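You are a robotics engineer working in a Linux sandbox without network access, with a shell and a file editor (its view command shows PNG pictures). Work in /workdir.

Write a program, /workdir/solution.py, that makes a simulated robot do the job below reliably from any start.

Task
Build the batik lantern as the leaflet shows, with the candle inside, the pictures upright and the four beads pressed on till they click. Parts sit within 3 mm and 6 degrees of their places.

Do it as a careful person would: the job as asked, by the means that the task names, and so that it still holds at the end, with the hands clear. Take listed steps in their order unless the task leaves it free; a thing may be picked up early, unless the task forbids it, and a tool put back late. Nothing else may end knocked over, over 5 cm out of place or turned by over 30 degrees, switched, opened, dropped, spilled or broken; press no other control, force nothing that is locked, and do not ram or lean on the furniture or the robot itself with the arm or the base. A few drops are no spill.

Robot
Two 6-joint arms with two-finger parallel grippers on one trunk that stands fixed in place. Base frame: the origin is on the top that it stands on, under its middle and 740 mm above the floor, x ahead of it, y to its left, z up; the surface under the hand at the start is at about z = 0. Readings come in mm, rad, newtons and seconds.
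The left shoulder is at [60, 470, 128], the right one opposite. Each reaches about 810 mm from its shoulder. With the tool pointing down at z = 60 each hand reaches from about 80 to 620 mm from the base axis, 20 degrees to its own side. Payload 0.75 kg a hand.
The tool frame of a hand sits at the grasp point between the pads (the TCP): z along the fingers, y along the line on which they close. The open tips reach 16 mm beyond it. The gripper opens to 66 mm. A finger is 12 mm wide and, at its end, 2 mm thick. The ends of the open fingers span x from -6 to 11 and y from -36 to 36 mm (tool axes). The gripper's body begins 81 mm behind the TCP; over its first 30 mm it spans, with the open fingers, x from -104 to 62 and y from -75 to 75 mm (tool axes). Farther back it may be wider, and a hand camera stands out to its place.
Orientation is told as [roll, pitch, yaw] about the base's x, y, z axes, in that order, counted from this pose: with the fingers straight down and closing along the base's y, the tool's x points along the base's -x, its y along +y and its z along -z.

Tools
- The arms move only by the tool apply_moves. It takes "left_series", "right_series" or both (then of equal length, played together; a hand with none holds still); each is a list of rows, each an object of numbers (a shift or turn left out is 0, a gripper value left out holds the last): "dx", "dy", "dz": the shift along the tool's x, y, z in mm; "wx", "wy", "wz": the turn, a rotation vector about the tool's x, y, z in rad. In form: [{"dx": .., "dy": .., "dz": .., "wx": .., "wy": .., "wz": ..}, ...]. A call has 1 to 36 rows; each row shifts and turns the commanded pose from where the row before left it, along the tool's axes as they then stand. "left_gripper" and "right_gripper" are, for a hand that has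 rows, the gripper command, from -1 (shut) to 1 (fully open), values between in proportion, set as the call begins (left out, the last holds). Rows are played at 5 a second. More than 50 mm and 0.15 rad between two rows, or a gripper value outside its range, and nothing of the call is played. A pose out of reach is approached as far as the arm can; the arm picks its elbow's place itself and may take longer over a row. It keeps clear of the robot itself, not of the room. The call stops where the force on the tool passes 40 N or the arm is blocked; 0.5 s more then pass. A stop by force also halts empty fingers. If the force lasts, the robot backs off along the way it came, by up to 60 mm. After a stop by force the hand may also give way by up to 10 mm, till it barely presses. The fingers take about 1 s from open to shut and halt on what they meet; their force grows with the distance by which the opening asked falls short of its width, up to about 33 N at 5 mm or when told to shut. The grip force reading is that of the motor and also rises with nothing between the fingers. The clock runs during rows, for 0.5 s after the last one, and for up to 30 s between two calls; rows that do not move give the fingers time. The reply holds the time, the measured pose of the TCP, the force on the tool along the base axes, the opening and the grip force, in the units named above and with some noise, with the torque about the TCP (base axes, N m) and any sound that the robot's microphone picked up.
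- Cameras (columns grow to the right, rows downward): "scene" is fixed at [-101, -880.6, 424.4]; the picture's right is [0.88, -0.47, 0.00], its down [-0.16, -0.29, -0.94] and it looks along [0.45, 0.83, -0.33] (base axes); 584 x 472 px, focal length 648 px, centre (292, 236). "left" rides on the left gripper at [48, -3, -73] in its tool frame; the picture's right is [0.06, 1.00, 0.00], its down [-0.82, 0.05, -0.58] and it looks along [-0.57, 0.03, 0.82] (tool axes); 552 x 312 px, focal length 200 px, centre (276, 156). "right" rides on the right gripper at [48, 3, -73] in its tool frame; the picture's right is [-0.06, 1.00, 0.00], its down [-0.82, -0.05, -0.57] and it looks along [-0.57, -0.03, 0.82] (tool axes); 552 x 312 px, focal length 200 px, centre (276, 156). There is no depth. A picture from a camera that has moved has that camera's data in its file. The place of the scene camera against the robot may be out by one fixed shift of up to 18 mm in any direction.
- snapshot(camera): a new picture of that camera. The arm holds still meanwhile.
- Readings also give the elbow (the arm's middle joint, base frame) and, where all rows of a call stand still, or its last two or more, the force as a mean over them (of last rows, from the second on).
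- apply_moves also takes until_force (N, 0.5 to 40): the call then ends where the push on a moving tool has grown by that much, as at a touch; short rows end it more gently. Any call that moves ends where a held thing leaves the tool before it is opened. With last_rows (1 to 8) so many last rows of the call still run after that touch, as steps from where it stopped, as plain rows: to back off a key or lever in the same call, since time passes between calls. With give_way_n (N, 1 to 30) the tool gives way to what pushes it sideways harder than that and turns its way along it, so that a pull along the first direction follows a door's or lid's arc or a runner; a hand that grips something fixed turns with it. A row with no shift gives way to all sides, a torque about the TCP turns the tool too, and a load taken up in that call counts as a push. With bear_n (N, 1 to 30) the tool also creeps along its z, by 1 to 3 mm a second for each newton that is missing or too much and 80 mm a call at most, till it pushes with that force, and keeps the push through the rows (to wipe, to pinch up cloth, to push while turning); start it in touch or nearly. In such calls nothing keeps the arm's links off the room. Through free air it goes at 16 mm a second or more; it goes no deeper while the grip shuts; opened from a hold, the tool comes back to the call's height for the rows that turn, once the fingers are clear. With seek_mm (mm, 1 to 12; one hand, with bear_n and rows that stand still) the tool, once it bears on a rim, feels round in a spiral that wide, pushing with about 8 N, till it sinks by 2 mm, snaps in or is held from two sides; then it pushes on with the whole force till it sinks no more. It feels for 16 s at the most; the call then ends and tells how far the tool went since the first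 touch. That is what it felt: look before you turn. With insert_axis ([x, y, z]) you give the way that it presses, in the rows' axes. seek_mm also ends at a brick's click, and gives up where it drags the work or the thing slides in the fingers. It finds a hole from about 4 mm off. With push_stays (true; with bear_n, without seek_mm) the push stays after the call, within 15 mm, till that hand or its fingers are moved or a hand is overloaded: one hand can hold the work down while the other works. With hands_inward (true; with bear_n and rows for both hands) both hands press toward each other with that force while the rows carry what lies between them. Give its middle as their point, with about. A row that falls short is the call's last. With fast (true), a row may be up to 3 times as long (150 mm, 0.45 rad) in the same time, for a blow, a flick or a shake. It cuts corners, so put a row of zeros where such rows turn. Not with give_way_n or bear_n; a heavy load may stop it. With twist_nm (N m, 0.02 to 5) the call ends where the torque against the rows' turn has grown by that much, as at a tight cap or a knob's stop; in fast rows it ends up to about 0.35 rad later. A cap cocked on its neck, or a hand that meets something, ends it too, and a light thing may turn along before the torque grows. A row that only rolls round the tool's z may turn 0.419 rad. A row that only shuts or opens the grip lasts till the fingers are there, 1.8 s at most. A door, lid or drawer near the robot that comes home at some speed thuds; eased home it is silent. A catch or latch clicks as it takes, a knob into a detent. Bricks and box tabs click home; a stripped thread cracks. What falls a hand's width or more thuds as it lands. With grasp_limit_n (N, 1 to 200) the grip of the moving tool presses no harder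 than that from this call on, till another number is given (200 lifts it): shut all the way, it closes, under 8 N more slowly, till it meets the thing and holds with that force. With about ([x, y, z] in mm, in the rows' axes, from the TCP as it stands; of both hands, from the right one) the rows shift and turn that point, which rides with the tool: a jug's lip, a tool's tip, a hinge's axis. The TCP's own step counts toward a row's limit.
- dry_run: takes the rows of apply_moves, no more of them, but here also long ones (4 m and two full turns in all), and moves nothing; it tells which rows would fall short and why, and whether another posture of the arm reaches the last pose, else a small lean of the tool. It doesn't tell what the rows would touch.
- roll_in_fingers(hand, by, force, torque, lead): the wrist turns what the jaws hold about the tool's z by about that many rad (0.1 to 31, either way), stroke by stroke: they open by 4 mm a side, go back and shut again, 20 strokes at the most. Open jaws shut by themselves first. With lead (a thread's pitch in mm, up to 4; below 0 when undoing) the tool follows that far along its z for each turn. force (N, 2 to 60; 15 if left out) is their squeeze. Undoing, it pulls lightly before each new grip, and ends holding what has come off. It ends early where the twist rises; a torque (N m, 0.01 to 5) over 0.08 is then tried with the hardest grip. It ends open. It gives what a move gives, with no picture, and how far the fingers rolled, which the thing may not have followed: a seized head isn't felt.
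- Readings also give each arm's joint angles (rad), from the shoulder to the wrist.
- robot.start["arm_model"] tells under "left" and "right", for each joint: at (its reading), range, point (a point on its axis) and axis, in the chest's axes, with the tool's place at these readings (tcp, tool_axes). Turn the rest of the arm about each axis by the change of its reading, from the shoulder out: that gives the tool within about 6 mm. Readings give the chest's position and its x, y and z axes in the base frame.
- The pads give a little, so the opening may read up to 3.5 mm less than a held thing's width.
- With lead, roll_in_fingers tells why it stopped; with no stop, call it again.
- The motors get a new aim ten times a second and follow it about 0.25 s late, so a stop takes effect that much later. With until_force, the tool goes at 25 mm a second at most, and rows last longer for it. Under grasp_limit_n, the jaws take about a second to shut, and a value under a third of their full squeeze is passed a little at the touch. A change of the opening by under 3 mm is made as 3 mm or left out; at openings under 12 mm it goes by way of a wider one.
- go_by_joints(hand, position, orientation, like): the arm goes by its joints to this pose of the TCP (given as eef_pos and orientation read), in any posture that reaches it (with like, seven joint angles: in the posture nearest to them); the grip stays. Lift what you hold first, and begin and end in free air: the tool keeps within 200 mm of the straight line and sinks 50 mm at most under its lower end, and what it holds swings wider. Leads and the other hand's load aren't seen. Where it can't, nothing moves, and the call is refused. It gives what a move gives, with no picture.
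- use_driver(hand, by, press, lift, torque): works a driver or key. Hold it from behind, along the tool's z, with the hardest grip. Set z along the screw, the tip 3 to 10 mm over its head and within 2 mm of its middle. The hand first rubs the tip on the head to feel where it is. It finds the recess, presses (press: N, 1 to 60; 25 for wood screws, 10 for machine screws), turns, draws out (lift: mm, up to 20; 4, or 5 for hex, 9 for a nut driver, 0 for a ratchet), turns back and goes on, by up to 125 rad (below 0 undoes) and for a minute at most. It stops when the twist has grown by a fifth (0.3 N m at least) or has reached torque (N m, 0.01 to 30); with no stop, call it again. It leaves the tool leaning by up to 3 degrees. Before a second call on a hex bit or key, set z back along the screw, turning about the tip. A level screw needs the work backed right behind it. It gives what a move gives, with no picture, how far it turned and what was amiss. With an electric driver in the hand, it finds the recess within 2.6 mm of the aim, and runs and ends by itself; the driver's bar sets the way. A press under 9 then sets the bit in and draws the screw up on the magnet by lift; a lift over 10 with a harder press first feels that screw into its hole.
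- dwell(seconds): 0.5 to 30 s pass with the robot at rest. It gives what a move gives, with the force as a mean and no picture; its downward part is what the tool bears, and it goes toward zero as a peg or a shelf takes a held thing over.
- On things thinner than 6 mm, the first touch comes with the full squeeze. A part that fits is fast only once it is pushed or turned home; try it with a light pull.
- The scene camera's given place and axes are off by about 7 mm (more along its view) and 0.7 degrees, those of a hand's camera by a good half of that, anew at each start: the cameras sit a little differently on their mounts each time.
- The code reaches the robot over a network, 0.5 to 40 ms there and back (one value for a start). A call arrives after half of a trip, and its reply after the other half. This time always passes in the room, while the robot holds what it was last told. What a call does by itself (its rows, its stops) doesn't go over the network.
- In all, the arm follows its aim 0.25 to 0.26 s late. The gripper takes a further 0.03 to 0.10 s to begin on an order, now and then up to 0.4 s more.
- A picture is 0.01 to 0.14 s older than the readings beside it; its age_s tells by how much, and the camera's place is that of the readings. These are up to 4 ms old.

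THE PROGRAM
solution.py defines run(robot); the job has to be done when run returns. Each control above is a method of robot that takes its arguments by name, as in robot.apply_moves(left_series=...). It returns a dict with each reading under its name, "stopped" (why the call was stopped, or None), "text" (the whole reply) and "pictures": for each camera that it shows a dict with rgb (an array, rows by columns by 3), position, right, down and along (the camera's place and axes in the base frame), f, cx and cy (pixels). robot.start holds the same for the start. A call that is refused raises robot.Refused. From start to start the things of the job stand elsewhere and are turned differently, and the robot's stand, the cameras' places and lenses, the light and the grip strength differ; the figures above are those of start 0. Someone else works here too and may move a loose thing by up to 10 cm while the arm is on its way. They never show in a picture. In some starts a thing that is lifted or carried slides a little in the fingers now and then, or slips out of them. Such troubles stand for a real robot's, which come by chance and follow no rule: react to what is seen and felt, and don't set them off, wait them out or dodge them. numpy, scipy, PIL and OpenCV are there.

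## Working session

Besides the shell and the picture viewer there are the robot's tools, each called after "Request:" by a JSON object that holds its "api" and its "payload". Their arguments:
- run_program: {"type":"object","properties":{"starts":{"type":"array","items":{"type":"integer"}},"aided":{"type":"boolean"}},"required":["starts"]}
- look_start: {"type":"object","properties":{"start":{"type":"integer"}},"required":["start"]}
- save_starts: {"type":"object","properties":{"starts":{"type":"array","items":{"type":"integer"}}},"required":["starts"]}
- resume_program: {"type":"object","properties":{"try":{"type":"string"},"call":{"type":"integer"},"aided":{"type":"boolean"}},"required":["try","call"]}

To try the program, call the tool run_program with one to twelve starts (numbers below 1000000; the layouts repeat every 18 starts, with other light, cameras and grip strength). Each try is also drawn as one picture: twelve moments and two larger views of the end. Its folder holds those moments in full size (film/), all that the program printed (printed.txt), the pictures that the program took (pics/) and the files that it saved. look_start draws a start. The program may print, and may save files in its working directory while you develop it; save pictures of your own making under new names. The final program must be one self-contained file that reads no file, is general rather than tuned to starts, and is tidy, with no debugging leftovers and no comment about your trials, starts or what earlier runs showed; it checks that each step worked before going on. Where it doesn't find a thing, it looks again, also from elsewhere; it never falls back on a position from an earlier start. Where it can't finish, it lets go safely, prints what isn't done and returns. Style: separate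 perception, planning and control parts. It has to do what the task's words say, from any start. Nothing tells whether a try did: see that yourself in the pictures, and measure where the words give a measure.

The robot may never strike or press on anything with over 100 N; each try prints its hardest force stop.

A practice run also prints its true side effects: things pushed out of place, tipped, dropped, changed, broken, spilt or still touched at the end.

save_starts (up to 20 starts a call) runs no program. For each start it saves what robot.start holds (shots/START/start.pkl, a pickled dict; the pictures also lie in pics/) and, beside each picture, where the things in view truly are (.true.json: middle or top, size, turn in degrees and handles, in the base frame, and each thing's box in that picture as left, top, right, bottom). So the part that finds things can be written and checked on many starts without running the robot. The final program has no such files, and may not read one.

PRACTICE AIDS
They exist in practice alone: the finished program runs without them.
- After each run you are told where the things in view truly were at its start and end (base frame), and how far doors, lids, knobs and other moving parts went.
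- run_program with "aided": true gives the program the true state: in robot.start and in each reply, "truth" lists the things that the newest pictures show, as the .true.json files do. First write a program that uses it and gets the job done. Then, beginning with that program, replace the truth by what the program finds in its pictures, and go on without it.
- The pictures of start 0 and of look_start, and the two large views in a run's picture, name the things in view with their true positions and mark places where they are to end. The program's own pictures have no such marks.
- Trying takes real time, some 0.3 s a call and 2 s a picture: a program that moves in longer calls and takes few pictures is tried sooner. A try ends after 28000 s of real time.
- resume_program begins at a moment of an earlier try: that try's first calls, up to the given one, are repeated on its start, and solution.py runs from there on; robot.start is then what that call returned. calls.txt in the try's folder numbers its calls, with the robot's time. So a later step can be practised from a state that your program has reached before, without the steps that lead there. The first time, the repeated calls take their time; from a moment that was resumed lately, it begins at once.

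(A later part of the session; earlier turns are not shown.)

```bash
cd /workdir && wc -l src/*.py && cat src/j_job.py
```

```text
  100 src/a_geometry.py
   89 src/b_shapes.py
  139 src/c_parts.py
  348 src/d_fit.py
   82 src/e_search.py
  137 src/f_linkage.py
  212 src/g_bench.py
  144 src/h_plan.py
  219 src/h_steps.py
  168 src/i_arm.py
  328 src/j_job.py
  134 src/k_run.py
 2100 total

# ======================================================================================
# Control, part 2: looking, taking, putting and pressing
# ======================================================================================

# Places of the left hand (the right one mirrors them), with its yaw and tilt in degrees.
REST = (270, 440, 280, -90, 0)
SURVEY = [REST, (270, 300, 280, -90, 3), (250, 190, 260, -90, 12), (240, 150, 240, -80, 26), (170, 210, 280, 0, -14),
          (210, 210, 290, 0, -3), (290, 200, 290, 0, 2), (330, 190, 280, 0, 12), (310, 300, 260, 40, 10)]
SECOND_SURVEY = [(400, 420, 230, -40, 10), (400, 280, 230, -70, 14), (330, 130, 230, -60, 22), (260, 150, 230, -130, 8),
                 (190, 250, 230, -150, 0), (240, 320, 230, 70, -8)]
HAND_LEEWAY = spread(1.5, 1.5, 0.4, 0.4)
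PANE_PLAY = np.array([0.4, 0.4, 0.2, 0.5 * DEG, 0.2 * DEG, 0.4 * DEG])
LOOSE = {"post": spread(0.3, 0.2, 0.5, 0.7), "flower pane": PANE_PLAY, "fish pane": PANE_PLAY,
         "candle": spread(0.3, 0.1), "roof": spread(0.8, 0.2, 0.2, 0.6), "bead": spread(0.3, 0.5, 0.3)}
SEAT_LEEWAY = np.array([3, 0.5, 3, 1 * DEG, 4 * DEG, 1.5 * DEG])
BEAD_SEAT_LEEWAY = np.array([3, 0.5, 0.1, 0, 0, 0])
SLIDES = [shift(x, 0, z) @ turn(y=pitch * DEG) for x in (0, -7, 7) for z in (0, -8, 8) for pitch in (0, -12, 12, -24, 24)]
SEEN = 0.42
GONE = 0.25
HOVER = 3.5
AIM = 0.6
SHIFTED = 3.0
FREE_PUSH = (2.5, 5.0)
STRAYED = 1.3
MOST_TRIES = 12
TOUCH = 4.5
LIGHT_TOUCH = 1.5
SEATED = 5.5
ASKEW = 3 * DEG
SLID_FAR = 11.0
LOOSE_GRIP = 12.0
HARDEST_PRESS = 34.0
# Where to aim beside a place, along the hand's x and y, in one attempt after the other.
AIMS = [(0, 0), (0, 0), (0.8, 0), (-0.8, 0), (0, 0.7), (0, -0.7), (1.6, 0), (-1.6, 0), (0, 0)]


def mirrored(arm, x, y, z, yaw, tilt):
    return hand_pose((x, arm.sign * y, z), arm.sign * yaw * DEG, tilt * DEG)


class Worker:
    def __init__(self, robot):
        self.arms = [Arm(robot, "left"), Arm(robot, "right")]
        self.bench = Bench([arm.linkage for arm in self.arms])
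        self.planner = Planner(self.arms, self.bench)
        self.seats = {}
        self.clicked = set()

    def travel(self, arm, goal, pause=3):
        points = hand_points(round(arm.opening))
        if arm.held:
            points = np.vstack([points, apply(inverse(arm.hold), box_points(arm.held.shape))])
        arm.correct(np.eye(4))
        vias = route(arm.linkage, arm.pose, goal, points, self.planner.obstacles(arm.held))
        arrived = arm.swing(*vias, goal, pause=pause)
        self.check_grip(arm)
        if not arrived:
            raise Trouble(f"the {arm.side} arm did not get there: {arm.reply['stopped']}")

    def park(self, *arms):
        for arm in arms:
            if arm.miss(mirrored(arm, *REST), [PAD]) > 30:
                self.travel(arm, mirrored(arm, *REST), 1)

    def come(self, arm, goal):
        """Sends the other arm out of the way first."""
        self.park(*[other for other in self.arms if other is not arm])
        self.travel(arm, goal)

    def look_round(self, places):
        views = []
        for arm in self.arms:
            self.park(*self.arms)
            if not arm.held:
                arm.grip(FULL_OPENING, 4)
            for place in places:
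                with contextlib.suppress(Trouble):
                    self.travel(arm, mirrored(arm, *place), 4)
                    arm.mount_known = arm.mount_known or arm.find_mount()
                    views.append(arm.look())
            for view in views:
                if view.linkage is arm.linkage:
                    view.camera.local = arm.mount
        self.park(*self.arms)
        return views

    def survey(self, find):
        """Looks over the table, and once more from other places if something is still missing."""
        views = []
        for places in (SURVEY, SECOND_SURVEY):
            views += self.look_round(places)
            find(views)
            if not self.bench.missing():
                break
        for arm in self.arms:
            arm.correct(np.eye(4))

    def look_at(self, arm, body, reaches=NEAR, view=None):
        """Brings the hand and a standing thing, with all that stands with it, into line with a picture."""
        view, root = view or arm.look(), body.chain()[-1]
        family = self.bench.family(root)
        free = {view.hand: HAND_LEEWAY, root: spread(4, 0, 0, 2 * (root.name not in ROUND)),
                **{member: LOOSE[member.name] for member in family if member is not root}}
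        before = {member: member.local for member in free}
        reckoned = arm.linkage.true_pose(arm.joints)
        fit = Fit([view], family, free, self.bench.things, reaches, {**self.seats, view.hand: reckoned})
        if fit.quality(root) < SEEN:
            for member, local in before.items():
                member.local = local
            raise Lost(f"the {root.name} is not where it was")
        arm.correct(view.hand.local @ inverse(reckoned))
        return fit

    def look_at_seat(self, arm):
        """Measures how the held part sits in the fingers; it may have slid."""
        view, part, before = arm.look(), arm.held, arm.seat.local
        leeway = BEAD_SEAT_LEEWAY if part.name == "bead" else SEAT_LEEWAY
        best = Fit([view], [part], {arm.seat: leeway}, self.bench.things, NEAR).quality(part), arm.seat.local
        for slide in SLIDES if best[0] < GOOD_FIT and part.name != "bead" else []:
            arm.seat.local = before @ slide
            quality = Fit([view], [part], {arm.seat: leeway}, self.bench.things, WIDE).quality(part)
            if quality - 0.1 > best[0]:
                best = quality - 0.1, arm.seat.local
        arm.seat.local = best[1]
        return view

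    def check_grip(self, arm):
        part = arm.held
        if part and not HANDLING[part.name].gripped(arm.opening):
            arm.held = None
            self.bench.drop(part)
            raise Lost(f"the {part.name} slipped out of the fingers")

    def take(self, move):
        arm, part, hold = move.arm, move.part, move.hold
        handling = HANDLING[part.name]

        def over(height):
            return shift(*rise_from(part.pose @ hold, height, move.slanted)) @ part.pose @ hold

        part.pose = move.pose
        arm.home = part.parent, part.local
        self.seats.pop(part, None)
        arm.sounds.clear()
        arm.grip(handling.opening, 1)
        self.come(arm, over(handling.above + APPROACH))
        self.look_at(arm, part, WIDE)
        arm.settle(over(handling.above + 4), 2)
        view = arm.look()
        if self.look_at(arm, part, view=view).quality(part) < SEEN:
            raise Lost(f"the {part.name} is not where it was")
        if part.name == "post" and self.bench.tell_grooves([view], part, 2.5):
            raise Trouble("the post's grooves face another way than it seemed from afar")
        arm.slide(over(5))
        arm.settle(over(0), 0.9)
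        if arm.miss(over(0), [PAD]) > 4:
            raise Trouble(f"the {arm.side} hand did not get down to the {part.name}")
        beside = to_vector(inverse(arm.pose) @ part.pose @ hold) * (1, 0, 1, 0, 1, 0)
        arm.grip(0, 7)
        if not handling.gripped(arm.opening):
            raise Lost(f"the fingers did not close on the {part.name}")
        self.bench.calibration.release(part)
        arm.held, arm.seat.local = part, from_vector(beside) @ shift(*PAD)
        part.parent, part.local = arm.seat, inverse(hold @ shift(*PAD))
        lift = rise_from(arm.pose, APPROACH + 6, move.slanted)
        arm.slide(shift(*lift) @ arm.pose, step=6, pace=8, free_below=TOUCHING)
        self.check_grip(arm)

    def align(self, arm, mark, aim, tolerance, look=False):
        """Brings the held part to a pose given in the axes of a standing thing; tells whether it got there."""
        part, hold = arm.held, arm.hold

        def off():
            aside, height = offset(part, mark.pose @ aim)
            return max(aside, 0.3 * height)

        for _ in range(12):
            arm.slide(mark.pose @ aim @ arm.hold)
            self.check_grip(arm)
            if look and off() < 1.5 * tolerance:
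                self.look_at(arm, mark, view=None if part.name in ROUND else self.look_at_seat(arm))
                if offset(part, arm.pose @ inverse(hold))[0] > SHIFTED:
                    return False
            if off() < tolerance:
                return True
        return False

    def lower(self, arm, place, rim, free_push, gently=False):
        """Goes straight down till the held part meets something; gives its height over the place."""
        start, depth = arm.pose, 0.0
        height = arm.held.place[2] - place[2, 3]
        while height > -6 and depth < rim + 45:
            lag = arm.pose[2, 3] + depth - start[2, 3]
            depth += 2 if lag > 1.5 else 6 if height > rim - 5 else np.clip(height - 2, 3, 14)
            guided = lag <= 1.5 and 16 < height < rim - 5
            arrived = arm.slide(shift(z=-depth) @ start, free_below=free_push + 1 if guided else TOUCHING)
            self.check_grip(arm)
            height = arm.held.place[2] - place[2, 3]
            if not arrived or arm.push > free_push + (LIGHT_TOUCH if gently and height > rim - 1 else TOUCH):
                break
        return height

    def come_down(self, arm, pose):
        """Sinks through free air; gives the push that the joints' friction feigns on the way down."""
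        arm.slide(pose @ arm.hold, free_below=FREE_PUSH[1] + 1)
        self.check_grip(arm)
        return np.clip(arm.push, *FREE_PUSH)

    def confirm(self, arm, part):
        """Checks that a part is where it was put, and looks from higher up and aside before it says no."""
        local, above = part.local, shift(z=40) @ arm.pose
        for aside in (None, 0, 50, -50):
            if aside is not None:
                self.travel(arm, raised(arm.linkage, above @ shift(y=aside), above[2, 3]))
            if self.look_at(arm, part, WIDE).quality(part) > GONE:
                return
            part.local = local
        self.bench.drop(part)
        raise Lost(f"the {part.name} did not stay where it was put")

    def let_go(self, arm, parent, local):
        part, handling = arm.held, HANDLING[arm.held.name]
        arm.relax()
        arm.grip(handling.opening)
        arm.held, part.parent, part.local = None, parent, local
        if parent:
            self.seats[part] = local
        if clicked(arm):
            self.clicked.add(part)
        arm.slide(shift(z=handling.above + 20) @ arm.pose, free_below=TOUCHING)
        self.confirm(arm, part)

    def set_down(self, arm, place):
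        self.come(arm, shift(z=APPROACH) @ place @ arm.hold)
        self.look_at_seat(arm)
        free_push = self.come_down(arm, shift(z=8) @ place)
        if self.lower(arm, place, 5, free_push) > 1.5 * SEATED:
            raise Trouble(f"the {arm.held.name} met something above the table")
        self.let_go(arm, None, flat(*arm.held.place[:2], yaw_of(arm.held.pose)))

    def try_place(self, arm, mark, aim, rim, pins):
        """Lowers the held part toward a place on a standing thing; gives the height at which it stopped."""
        self.align(arm, mark, shift(z=rim + max(pins + 10, 18)) @ aim, 0.9 if pins else 2)
        free_push = self.come_down(arm, shift(z=rim + 8) @ mark.pose @ aim)
        if not self.align(arm, mark, shift(z=rim + HOVER) @ aim, AIM, arm.held.name != "roof"):
            return None
        return self.lower(arm, mark.pose @ aim, rim, free_push, HANDLING[arm.held.name].thin)

    def regrip(self, arm):
        """Takes the held pane anew while it stands on the flat middle of its rack."""
        rack, local = arm.home
        place = flat(local[0, 3], 0, yaw_of(local), rack.shape.top)
        self.come(arm, shift(z=APPROACH + 10) @ rack.pose @ place @ arm.hold)
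        self.look_at(arm, rack, WIDE)
        self.lower(arm, rack.pose @ place, 5, self.come_down(arm, shift(z=10) @ rack.pose @ place), gently=True)
        arm.relax()
        arm.grip(LOOSE_GRIP)
        arm.seat.local = shift(*PAD)
        arm.settle(rack.pose @ place @ arm.hold, 0.9)
        arm.grip(0, 7)
        arm.slide(shift(z=APPROACH) @ arm.pose, step=6, pace=8, free_below=TOUCHING)
        self.check_grip(arm)

    def put_in(self, arm, mark, local, rim, pins=0.0):
        """Puts the held part into its place on a standing thing; one that sticks past half way is left to sink."""
        part, aims = arm.held, list(AIMS)
        hides_view, away = part.name == "roof", True
        for _ in range(MOST_TRIES):
            if hides_view or away:
                above = shift(z=rim + pins + APPROACH) @ mark.pose @ local @ arm.hold
                self.come(arm, self.planner.lookout(arm, above) if hides_view else above)
            self.look_at(arm, mark, WIDE, self.look_at_seat(arm))
            _, _, slid, _, turned, _ = to_vector(shift(*-PAD) @ arm.seat.local)
            away = HANDLING[part.name].thin and (abs(turned) > ASKEW or slid > SLID_FAR)
            if away:
                self.regrip(arm)
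                continue
            if hides_view:
                arm.slide(shift(z=rim + APPROACH) @ mark.pose @ local @ arm.hold)
            aim = local @ shift(*(arm.hold[:3, :2] @ aims[0]) * (1, 1, 0))
            height = self.try_place(arm, mark, aim, rim, pins)
            if height is not None:
                if height < max(SEATED, rim / 2):
                    return self.let_go(arm, mark, local)
                if offset(part, mark.pose @ aim)[0] < STRAYED:
                    aims = aims[1:] + aims[:1]
                if part.name == "bead":
                    arm.seat.pose = shift(z=np.clip(rim - height, -4, 4)) @ arm.seat.pose
            rise = (mark.pose @ local)[2, 3] + rim + pins + 20 - part.place[2]
            arm.slide(shift(z=rise) @ arm.pose, step=8, free_below=TOUCHING)
            self.check_grip(arm)
        raise Trouble(f"the {part.name} did not go into its place")

    def put_back(self, arm):
        rack, local = arm.home
        if rack:
            self.put_in(arm, rack, local, rack.shape.top - FLOOR)
        else:
            self.set_down(arm, local)

    def press(self, bead):
        """Presses on a bead with shut fingertips till it clicks."""
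        arm, hold = self.planner.press(bead, 18)
        arm.grip(HANDLING["bead"].opening, 1)
        self.come(arm, shift(z=16) @ bead.pose @ hold)
        self.confirm(arm, bead)
        if arm.miss(bead.pose @ hold, [FINGERTIP]) > APPROACH:
            self.travel(arm, shift(z=16) @ bead.pose @ hold)
        arm.grip(0, 1)
        arm.settle(shift(z=5) @ bead.pose @ hold, 0.8, [FINGERTIP])
        arm.sounds.clear()
        arm.bear(shift(z=-3.5) @ bead.pose @ hold, lambda: clicked(arm) or arm.push > HARDEST_PRESS)
        arm.slide(shift(z=APPROACH) @ arm.pose, free_below=TOUCHING)
        if not clicked(arm):
            raise Trouble("the bead did not click")
        self.clicked.add(bead)


def offset(part, pose):
    """How far a part's feet are beside, and above or below, where a pose has them."""
    feet = HANDLING[part.name].feet
    error = np.abs(apply(inverse(pose) @ part.pose, feet) - feet)
    return error[:, :2].max(), error[:, 2].max()


def clicked(arm):
    return any("snap" in sound or "click" in sound for sound in arm.sounds)
```

```bash
cd /workdir && cat src/d_fit.py && cat dev/t56.py && cat dev/t54.py
```

```text
# ======================================================================================
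# Perception, part 2: pictures, and the fit of shapes to them
# ======================================================================================

# Mean and spread of log(R/G), log(B/G) and log(G), each taken against the green of the table.
COLOURS = {
    TABLE: ((0.0, 0.0, -0.1), (0.04, 0.04, 0.35)),
    ORANGE: ((0.58, -0.15, -0.45), (0.07, 0.14, 0.3)),
    BURNT: ((0.36, -0.04, -1.4), (0.12, 0.14, 0.45)),
    WOOD: ((0.27, -0.12, -0.5), (0.055, 0.09, 0.35)),
    END_GRAIN: ((0.26, 0.02, -0.05), (0.045, 0.07, 0.28)),
    PLY: ((0.24, 0.08, 0.0), (0.045, 0.06, 0.3)),
    RED: ((1.15, 0.26, -1.1), (0.2, 0.09, 0.5)),
    YELLOW: ((0.38, -0.85, -0.2), (0.08, 0.25, 0.5)),
    CREAM: ((0.17, 0.08, 0.0), (0.045, 0.08, 0.45)),
    PINK: ((1.05, 0.62, -1.2), (0.15, 0.12, 0.4)),
    BLUE: ((-0.33, 0.82, -1.0), (0.15, 0.15, 0.4)),
    BLACK: ((0.1, 0.1, -1.7), (0.11, 0.16, 0.45)),
    PAPER: ((0.14, 0.22, -0.05), (0.04, 0.05, 0.3)),
}
COLOUR_MEAN = np.array([(0, 0, 0)] + [COLOURS[k][0] for k in sorted(COLOURS)], np.float32)
COLOUR_SPREAD = np.array([(1e3, 1e3, 1e3)] + [COLOURS[k][1] for k in sorted(COLOURS)], np.float32)
TABLE_GREEN = (143.0, 160.0, 121.0)
SAMPLE_STEP = 2.5
GRAZING = 0.07
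MIRROR_RANGE = 170.0    # from nearer, a glossy foot shows what it mirrors instead of its own colour
EDGE_NOISE = 0.5
SWELLING = 0.4
SHADOW = 0.6
CAMERA_GAMMA = 2.2
EDGE_BLUR = 1.2
END_WORTH = 10.0
END_CONTRAST = (0.14, 0.2, 0.42)
END_SEARCH = 28
PANE_CORNERS = np.array([(x, 0, z + PANE_HEIGHT / 2) for x, z in rectangle(PANE_WIDTH, PANE_HEIGHT)])


class Body:
    """A rigid thing; its pose is local to the parent that carries it, if it has one."""

    def __init__(self, name, shape=None, local=None, parent=None):
        self.name, self.shape, self.parent = name, shape, parent
        self.local = np.eye(4) if local is None else local

    @property
    def pose(self):
        return self.local if self.parent is None else self.parent.pose @ self.local

    @pose.setter
    def pose(self, pose):
        self.local = pose if self.parent is None else inverse(self.parent.pose) @ pose

    @property
    def place(self):
        return self.pose[:3, 3]

    def attach(self, parent):
        pose = self.pose
        self.parent = parent
        self.pose = pose

    def chain(self):
        return [self] + (self.parent.chain() if self.parent else [])


def table_colour(rgb):
    """The colour of the table, as the commonest greenish one, or None if none shows."""
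    pixels = rgb[::2, ::2].reshape(-1, 3) + 2.0
    red, blue = np.log(pixels[:, 0] / pixels[:, 1]), np.log(pixels[:, 2] / pixels[:, 1])
    green = (red < -0.02) & (red > -0.3) & (blue < -0.15) & (blue > -0.45) & (pixels[:, 1] > 70)
    return np.median(pixels[green], axis=0) if green.sum() > 300 else None


class View:
    """One picture, with the body that stands for its camera."""

    def __init__(self, picture, camera, fingers=()):
        self.camera, self.fingers = camera, fingers
        self.focal = picture["f"]
        self.centre = np.array([picture["cx"], picture["cy"]]) - 0.5
        self.size = np.array(picture["rgb"].shape[1::-1])
        green = table_colour(picture["rgb"])
        green = TABLE_GREEN if green is None else green
        self.image = ((picture["rgb"] + 2.0) / green).astype(np.float32)
        self.colour = self.features(cv2.GaussianBlur(self.image, (0, 0), 0.6))
        self.likenesses = {}

    @staticmethod
    def features(image):
        log = np.log(np.maximum(image, 0.01))
        return np.stack([log[..., 0] - log[..., 1], log[..., 2] - log[..., 1], log[..., 1]], axis=-1)

    def likeness(self, stuff):
        """For each pixel, from 0 to 1, how well it matches a material."""
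        if stuff not in self.likenesses:
            distance = (((self.colour - COLOUR_MEAN[stuff]) / COLOUR_SPREAD[stuff]) ** 2).sum(-1)
            self.likenesses[stuff] = 1 / (1 + (distance / 8) ** 3)
        return self.likenesses[stuff]

    def clear(self):
        """For each pixel, 1 where neither the fingers nor another black part of the robot is in the way."""
        columns, rows = np.meshgrid(*[np.arange(0, size, 4) + 1.5 for size in self.size])
        rays = np.c_[(np.c_[columns.ravel(), rows.ravel()] - self.centre) / self.focal, np.ones(rows.size)]
        covered = hidden(apply(self.camera.pose, 300 * rays), self.camera.place, self.fingers, margin=0.02)
        clear = cv2.resize(1 - covered.reshape(rows.shape).astype(np.float32), tuple(self.size.tolist()))
        return clear * (1 - self.likeness(BLACK) * (self.colour[..., 2] < -0.9))

    def colours_at(self, pixels):
        return cv2.remap(self.colour, np.float32(pixels), None, cv2.INTER_LINEAR)

    def pixels(self, in_camera):
        return self.focal * in_camera[..., :2] / np.maximum(in_camera[..., 2:], 1.0) + self.centre

    def project(self, points):
        return self.pixels(apply(inverse(self.camera.pose), points))

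    def inside(self, pixels, margin=0.0):
        return np.all((pixels >= margin) & (pixels <= self.size - 1 - margin), axis=-1)

    def on_level(self, pixels, height):
        """Where the rays through pixels meet a level plane."""
        pixels = np.asarray(pixels, float)
        rays = np.concatenate([(pixels - self.centre) / self.focal, np.ones(pixels.shape[:-1] + (1,))], -1)
        rays = rays @ self.camera.pose[:3, :3].T
        eye = self.camera.place
        return eye + rays * (height - eye[2]) / np.minimum(rays[..., 2:], -1e-3)


def hidden(points, eye, bodies, owner=None, margin=0.008):
    """Which points have a block between them and the eye; others' blocks grow by an angle."""
    result = np.zeros(len(points), bool)
    for body in bodies:
        to_body = inverse(body.pose)
        start = apply(to_body, eye)
        rays = apply(to_body, points) - start
        ways = unit(rays)
        for planes, (low, high) in zip(body.shape.blocks, body.shape.boxes):
            middle = (low + high) / 2 - start
            radius = np.linalg.norm(high - low) / 2 + 5
            near = np.flatnonzero(~result & (middle @ middle - (ways @ middle) ** 2 < radius ** 2))
            if not len(near):
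                continue
            grow = -0.3 if body is owner else margin * np.linalg.norm(middle)
            height = planes[:, :3] @ start + planes[:, 3] - grow
            slope = rays[near] @ planes[:, :3].T
            crossing = -height / np.where(np.abs(slope) < 1e-9, 1e-9, slope)
            enter = np.where(slope < 0, crossing, 0).max(1)
            leave = np.where(slope >= 0, crossing, 1).min(1)
            result[near] = enter < np.minimum(leave, 1)
    return result


def edge_samples(view, body, obstacles):
    """Visible points on a body's edges: local place, pixel, normal, material on each side, and the way outward."""
    edges = body.shape.edges
    to_camera = inverse(view.camera.pose) @ body.pose
    eye = inverse(to_camera)[:3, 3]
    sight = unit(eye - (edges[:, 0:3] + edges[:, 3:6]) / 2)
    facing = np.c_[(sight * edges[:, 6:9]).sum(1), (sight * edges[:, 9:12]).sum(1)]
    front = facing > 0
    shown = np.where(edges[:, 14] > 0, facing.max(1) > GRAZING, front[:, 0] != front[:, 1])
    if np.linalg.norm(eye) < MIRROR_RANGE:
        shown &= np.maximum(edges[:, 2], edges[:, 5]) > body.shape.glossy_below
    a, b = apply(to_camera, edges[:, 0:3]), apply(to_camera, edges[:, 3:6])
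    shown &= (a[:, 2] > 10) & (b[:, 2] > 10)
    edges, a, b = edges[shown], a[shown], b[shown]
    facing = facing[shown]
    stuff = np.where(facing > GRAZING, edges[:, 12:14], ANY).astype(int)
    outward = np.sign(facing[:, 0] - facing[:, 1]) * (facing.min(1) <= GRAZING)
    line = view.pixels(b) - view.pixels(a)
    length = np.minimum(np.linalg.norm(line, axis=1), 800)
    counts = np.diff(np.round(np.cumsum(np.r_[0, length]) / SAMPLE_STEP)).astype(int)
    index = np.repeat(np.arange(len(edges)), counts)
    share = (np.arange(len(index)) - np.repeat(np.cumsum(counts) - counts, counts) + 0.5) / counts[index]
    share = share * a[index, 2] / (share * a[index, 2] + (1 - share) * b[index, 2])
    points = edges[index, 0:3] + share[:, None] * (edges[index, 3:6] - edges[index, 0:3])
    pixels = view.pixels(apply(to_camera, points))
    keep = view.inside(pixels, 3)
    keep[keep] = ~hidden(apply(body.pose, points[keep]), view.camera.place, obstacles, body)
    normals = unit(line[index][:, ::-1] * (-1, 1))
    return points[keep], pixels[keep], normals[keep], stuff[index][keep], outward[index][keep]


def colour_misfit(colours, stuff):
    """How unlike their materials the two sides of edges look; a shadow may lie over both."""
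    errors, scale = colours - COLOUR_MEAN[stuff], COLOUR_SPREAD[stuff] ** -2
    darkness = np.minimum((errors * scale)[..., 2].sum(0), 0)
    return (errors ** 2 * scale).sum((0, -1)) - darkness ** 2 / (scale[..., 2].sum(0) + SHADOW ** -2)


def find_edges(view, pixels, normals, stuff, reach):
    """Offset along each normal to the step in colour that fits best, and trust in it."""
    side = 4
    steps = np.arange(-int(2 * reach) - side, int(2 * reach) + side + 1) / 2
    along = normals[:, ::-1] * (1, -1)
    grid = (pixels[:, None] + steps[:, None] * normals[:, None]).astype(np.float32)
    profile = sum(cv2.remap(view.image, grid + np.float32(k * along[:, None]), None, cv2.INTER_CUBIC,
                            borderMode=cv2.BORDER_REPLICATE) for k in (-1.0, 0.0, 1.0)) / 3
    colour = view.features(profile)
    change = profile[:, 2:] - profile[:, :-2]
    change = (change[:, 2:] + 2 * change[:, 1:-1] + change[:, :-2]) / 4
    grey = change.mean(-1)
    strength = np.sqrt(grey ** 2 + 3 * ((change - grey[..., None]) ** 2).sum(-1))
    before, middle, after = strength[:, 1:-3], strength[:, 2:-2], strength[:, 3:-1]
    misfit = colour_misfit(np.stack([colour[:, :-2 * side], colour[:, 2 * side:]]), stuff.T[..., None])
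    trust = (middle >= before) * (middle > after) * np.clip(middle / 0.05 - 0.4, 0, 1) / (1 + (misfit / 14) ** 3)
    offsets = steps[side:-side]
    best = np.argmax(trust * np.sqrt(np.minimum(middle, 0.25)) * np.exp(-(offsets / reach) ** 2), axis=1)
    rows = np.arange(len(best))
    light = np.maximum(profile, 0) ** CAMERA_GAMMA
    window = light[rows[:, None], best[:, None] + np.arange(2 * side + 1)]
    step = window[:, -2:].mean(1) - window[:, :2].mean(1)
    step = step.mean(-1, keepdims=True) + 3 * (step - step.mean(-1, keepdims=True))
    slope = np.maximum((np.diff(window, axis=1) * step[:, None]).sum(-1), 0) + 1e-9
    places = np.arange(2 * side) / 2 - (side - 0.5) / 2
    middle = np.zeros(len(best))
    for _ in range(4):
        weights = slope * np.exp(-0.5 * ((places - middle[:, None]) / EDGE_BLUR) ** 2)
        middle = (weights * places).sum(1) / weights.sum(1)
    return offsets[best] + middle, trust[rows, best]


class Match:
    """Points on a body's edges and the lines in one view on which they were found."""

    def __init__(self, view, body, obstacles, reach):
        self.view, self.body = view, body
        self.points, pixels, self.normals, stuff, self.outward = edge_samples(view, body, obstacles)
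        offsets, self.trust = np.zeros((2, 0))
        if len(pixels):
            offsets, self.trust = find_edges(view, pixels, self.normals, stuff, reach)
        self.found = (pixels * self.normals).sum(1) + offsets

    def errors(self):
        return self.found - (self.view.project(apply(self.body.pose, self.points)) * self.normals).sum(1)

    def slopes(self, moving):
        """How the projected points shift along their normals as each moving body shifts and turns."""
        world = apply(self.body.pose, self.points)
        camera = self.view.camera.pose
        seen = apply(inverse(camera), world)
        pull = np.c_[self.normals, -(self.normals * seen[:, :2]).sum(1) / seen[:, 2]]
        pull = pull * self.view.focal / seen[:, 2:] @ camera[:3, :3].T
        result = np.zeros((len(world), 6 * len(moving)))
        for k, body in enumerate(moving):
            sign = (body in self.body.chain()) - (body in self.view.camera.chain())
            if sign:
                local = pull @ body.pose[:3, :3]
                result[:, 6 * k:6 * k + 6] = sign * np.c_[local, np.cross(apply(inverse(body.pose), world), local)]
        return result

    def equations(self, moving, width):
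        """Information and pull of this match, with points far beyond width counting little.

        The whole outline may show a little swollen or shrunk, which tells nothing of the pose.
        """
        errors, slopes = self.errors(), np.c_[self.slopes(moving), self.outward]
        weighted = slopes.T * self.trust / (1 + (errors / width) ** 2) / width ** 2
        information, pull = weighted @ slopes, weighted @ errors
        share = information[:-1, -1] / (information[-1, -1] + SWELLING ** -2)
        return information[:-1, :-1] - np.outer(share, information[-1, :-1]), pull[:-1] - share * pull[-1]

    def support(self):
        return float((self.trust * (np.abs(self.errors()) < 0.9)).sum())


class EndMatch(Match):
    """The two ends of a held pane, which shows edge-on as a dark strip down the picture."""

    def __init__(self, view, body, obstacles, reach):
        self.view, self.body = view, body
        rows = view.project(apply(body.pose, PANE_CORNERS))[:, 1]
        self.points = PANE_CORNERS[[rows.argmin(), rows.argmax()]]
        pixels = view.project(apply(body.pose, self.points))
        inner = view.project(apply(body.pose, self.points[1] * (-0.85, 1, 1)))
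        self.normals = unit(pixels - inner)
        steps = np.arange(-END_SEARCH, END_SEARCH + 1)
        lines = pixels[:, None] + steps[:, None] * self.normals[:, None]
        before, after = [view.colours_at(lines + k * self.normals[:, None]) for k in (-2, 2)]
        dark = (((before - COLOUR_MEAN[BURNT]) / COLOUR_SPREAD[BURNT]) ** 2).sum(-1) < 6
        change = np.linalg.norm((after - before) / END_CONTRAST, axis=-1)
        ends = dark & (change > 1) & (change >= np.roll(change, -1, axis=1))
        first = np.where(ends.any(1), ends.argmax(1), np.cumsum(dark - 0.5, axis=1).argmax(1))
        pixels = pixels + steps[first, None] * self.normals
        offsets, trust = find_edges(view, pixels, self.normals, np.full((2, 2), ANY), 1.5)
        self.found = (pixels * self.normals).sum(1) + offsets * (trust > 0)
        self.trust = END_WORTH * view.inside(view.project(apply(body.pose, self.points)), 2)
        self.outward = np.zeros(2)


def spread(side, height=None, tilt=0.0, yaw=0.0):
    """How far a pose may be off, in mm and degrees, along its own axes."""
    return np.array([side, side, side if height is None else height, tilt * DEG, tilt * DEG, yaw * DEG])


class Fit:
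    """Moves the free bodies, each within its spread, till the bodies' edges lie on those in the views."""

    def __init__(self, views, bodies, free, obstacles, reaches=(6, 4, 2.5, 2), priors=None, match=Match):
        self.moving = list(free)
        self.priors = [(priors or {}).get(body, body.local) for body in self.moving]
        self.stiffness = np.concatenate([np.maximum(free[b], 1e-6) for b in self.moving]) ** -2.0
        for reach in reaches:
            self.matches = [match(view, body, [*obstacles, *view.fingers], reach) for view in views for body in bodies]
            for width in (reach / 2, reach / 3, reach / 4):
                self.step(max(width, EDGE_NOISE))

    def step(self, width):
        drift = np.concatenate([to_vector(inverse(p) @ b.local) for p, b in zip(self.priors, self.moving)])
        self.information = np.diag(self.stiffness)
        pull = -self.stiffness * drift
        for match in self.matches:
            information, more = match.equations(self.moving, width)
            self.information, pull = self.information + information, pull + more
        for body, change in zip(self.moving, np.linalg.solve(self.information, pull).reshape(-1, 6)):
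            body.local = body.local @ from_vector(change)

    def of(self, body, view=None):
        """The matches of a body and of what it carries."""
        return [m for m in self.matches if body in m.body.chain() and view in (None, m.view)]

    def evidence(self, body, view=None):
        parts = [match.equations([body], EDGE_NOISE) for match in self.of(body, view)]
        return sum(part[0] for part in parts), sum(part[1] for part in parts)

    def count(self, body, view=None):
        return sum(len(match.points) for match in self.of(body, view))

    def support(self, body, view=None):
        return sum(match.support() for match in self.of(body, view))

    def quality(self, body, view=None):
        """The share of a body's visible edges that was found where it should be."""
        return self.support(body, view) / (self.count(body, view) + 5)


class HandView(View):
    """A picture from a hand's camera, with the hand and its fingers as they then stood."""

    def __init__(self, picture, linkage, joints, hand, mount, opening):
        self.linkage, self.joints, self.hand = linkage, joints, hand
        fingers = [Body("finger", shape, shift(y=side * opening / 2), self.hand) for side, shape in FINGERS.items()]
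        super().__init__(picture, Body("camera", local=mount, parent=self.hand), fingers)

    def reckon(self):
        self.hand.local = self.linkage.true_pose(self.joints)
from t54 import *
P=dict(x=1,z=6,p=2.0,reach=(40,20,8,2))
def seat_pane(a,v,regrip):
    lee=np.array([12,0,1.5,0,.3*DEG,0]) if regrip else np.array([P['x'],0,P['z'],0,P['p']*DEG,0])
    Fit([v],[a.held],{a.seat:np.array([0,.5,0,DEG,0,1.5*DEG])},[],NEAR)
    f=Fit([v],[a.held],{a.seat:lee},[],P['reach'],match=EndMatch)
    g=Fit([v],[a.held],{a.seat:np.array([0,.5,0,DEG,0,1.5*DEG])},[],NEAR)
    return f.matches[0].trust.min(),g.quality(a.held)
def run(label,show=False):
    E=[];J=[];Q=[];seen=set()
    for seq in S:
        seat=seq[0]['seat'];regrip=seq[0]['run'][:3]=='039' and np.allclose(seat,shift(*PAD));k=0
        for d in seq:
            a,v=setup(d,seat);q=seat_pane(a,v,regrip);regrip=False;Q.append(q[1])
            J.append(to_vector(inverse(seat)@a.seat.local));seat=a.seat.local
            if d['off'] is None or (d['run']=='034_start17' and d['n']>400):continue
            Pp=a.held.pose;e=(apply(Pp,(0,0,52))-d['truth']['centre']-d['off']*(1,1,0))@Pp[:3,:3]
            E.append((*e,tilt_of(Pp)/DEG-d['truth']['tilt']))
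            if show and k<1 and (abs(e[0])>2.8 or abs(e[2])>2.5 or abs(E[-1][3])>2):k+=1;print('   ',d['run'],d['n'],np.round(E[-1],1),V(seat),d['truth']['tilt'],'%d %.2f'%q,EndMatch(v,a.held,[],1).errors())
    E=np.array(E);J=np.abs(J)*(1,1,1,57,57,57)
    print(label,'mean',E.mean(0),'rms',np.sqrt((E**2).mean(0)),'>2.5:',(abs(E)>2.5).sum(0),'of',len(E),'jitter',np.median(J,0),np.percentile(J,90,0),np.percentile(Q,[2,10,50],0).T,flush=True)
if __name__=='__main__':
  for w in sys.argv[1:]:
    P.update(eval('dict(%s)'%w.strip('!')));run(w,'!' in w)
from off import *
S=pickle.load(open('panes.pkl','rb'))
def setup(d,seat):
    class A:pass
    a=A();hand=Body('hand',local=d['hand']);a.seat=Body('seat',local=seat,parent=hand);a.held=Body(d['kind'],SHAPES[d['kind']],d['local'],a.seat)
    v=HandView(d['pic'],None,None,hand,d['mount'],d['opening']);a.look=lambda:v
    return a,v
def corners(a,v):
    s=np.sign((inverse(a.held.pose)@v.camera.pose)[0,3])
    return apply(a.held.pose,[(s*36.5,0,0),(s*36.5,0,104),(-s*36.5,0,104)])
if __name__=='__main__':
    rows=[];lab=[]
    for seq in S:
        d=seq[-1] if len(seq)<4 else seq[1]
        a,v=setup(d,seq[0]['seat']);px=v.project(corners(a,v))
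        k=np.arange(-25,25.1,0.5)
        im=[]
        for c,o in((0,1),(2,1)):
            u=unit(px[c]-px[o]);g=(px[c]+k[:,None,None]*u+np.arange(-5,5.1,1)[None,:,None]*u[::-1]*(1,-1)).astype(np.float32)
            p=cv2.remap(v.image,g,None,cv2.INTER_LINEAR);p=np.clip(p*np.array(TABLE_GREEN)*1.6,0,255).astype(np.uint8)[...,::-1].copy();p[50,:2]=(0,255,255);im.append(p)
        rows.append(np.vstack([im[0][::-1],np.zeros((4,11,3),np.uint8),im[1]]))
    n=57;rows+=[rows[0]*0]*(2*n-len(rows))
    im=np.vstack([np.hstack([np.pad(r,((0,8),(0,1),(0,0))) for r in rows[i*n:i*n+n]]) for i in(0,1)])
    cv2.imwrite('/workdir/v/a.png',cv2.resize(im,None,fx=2.6,fy=2,interpolation=cv2.INTER_LINEAR))
```

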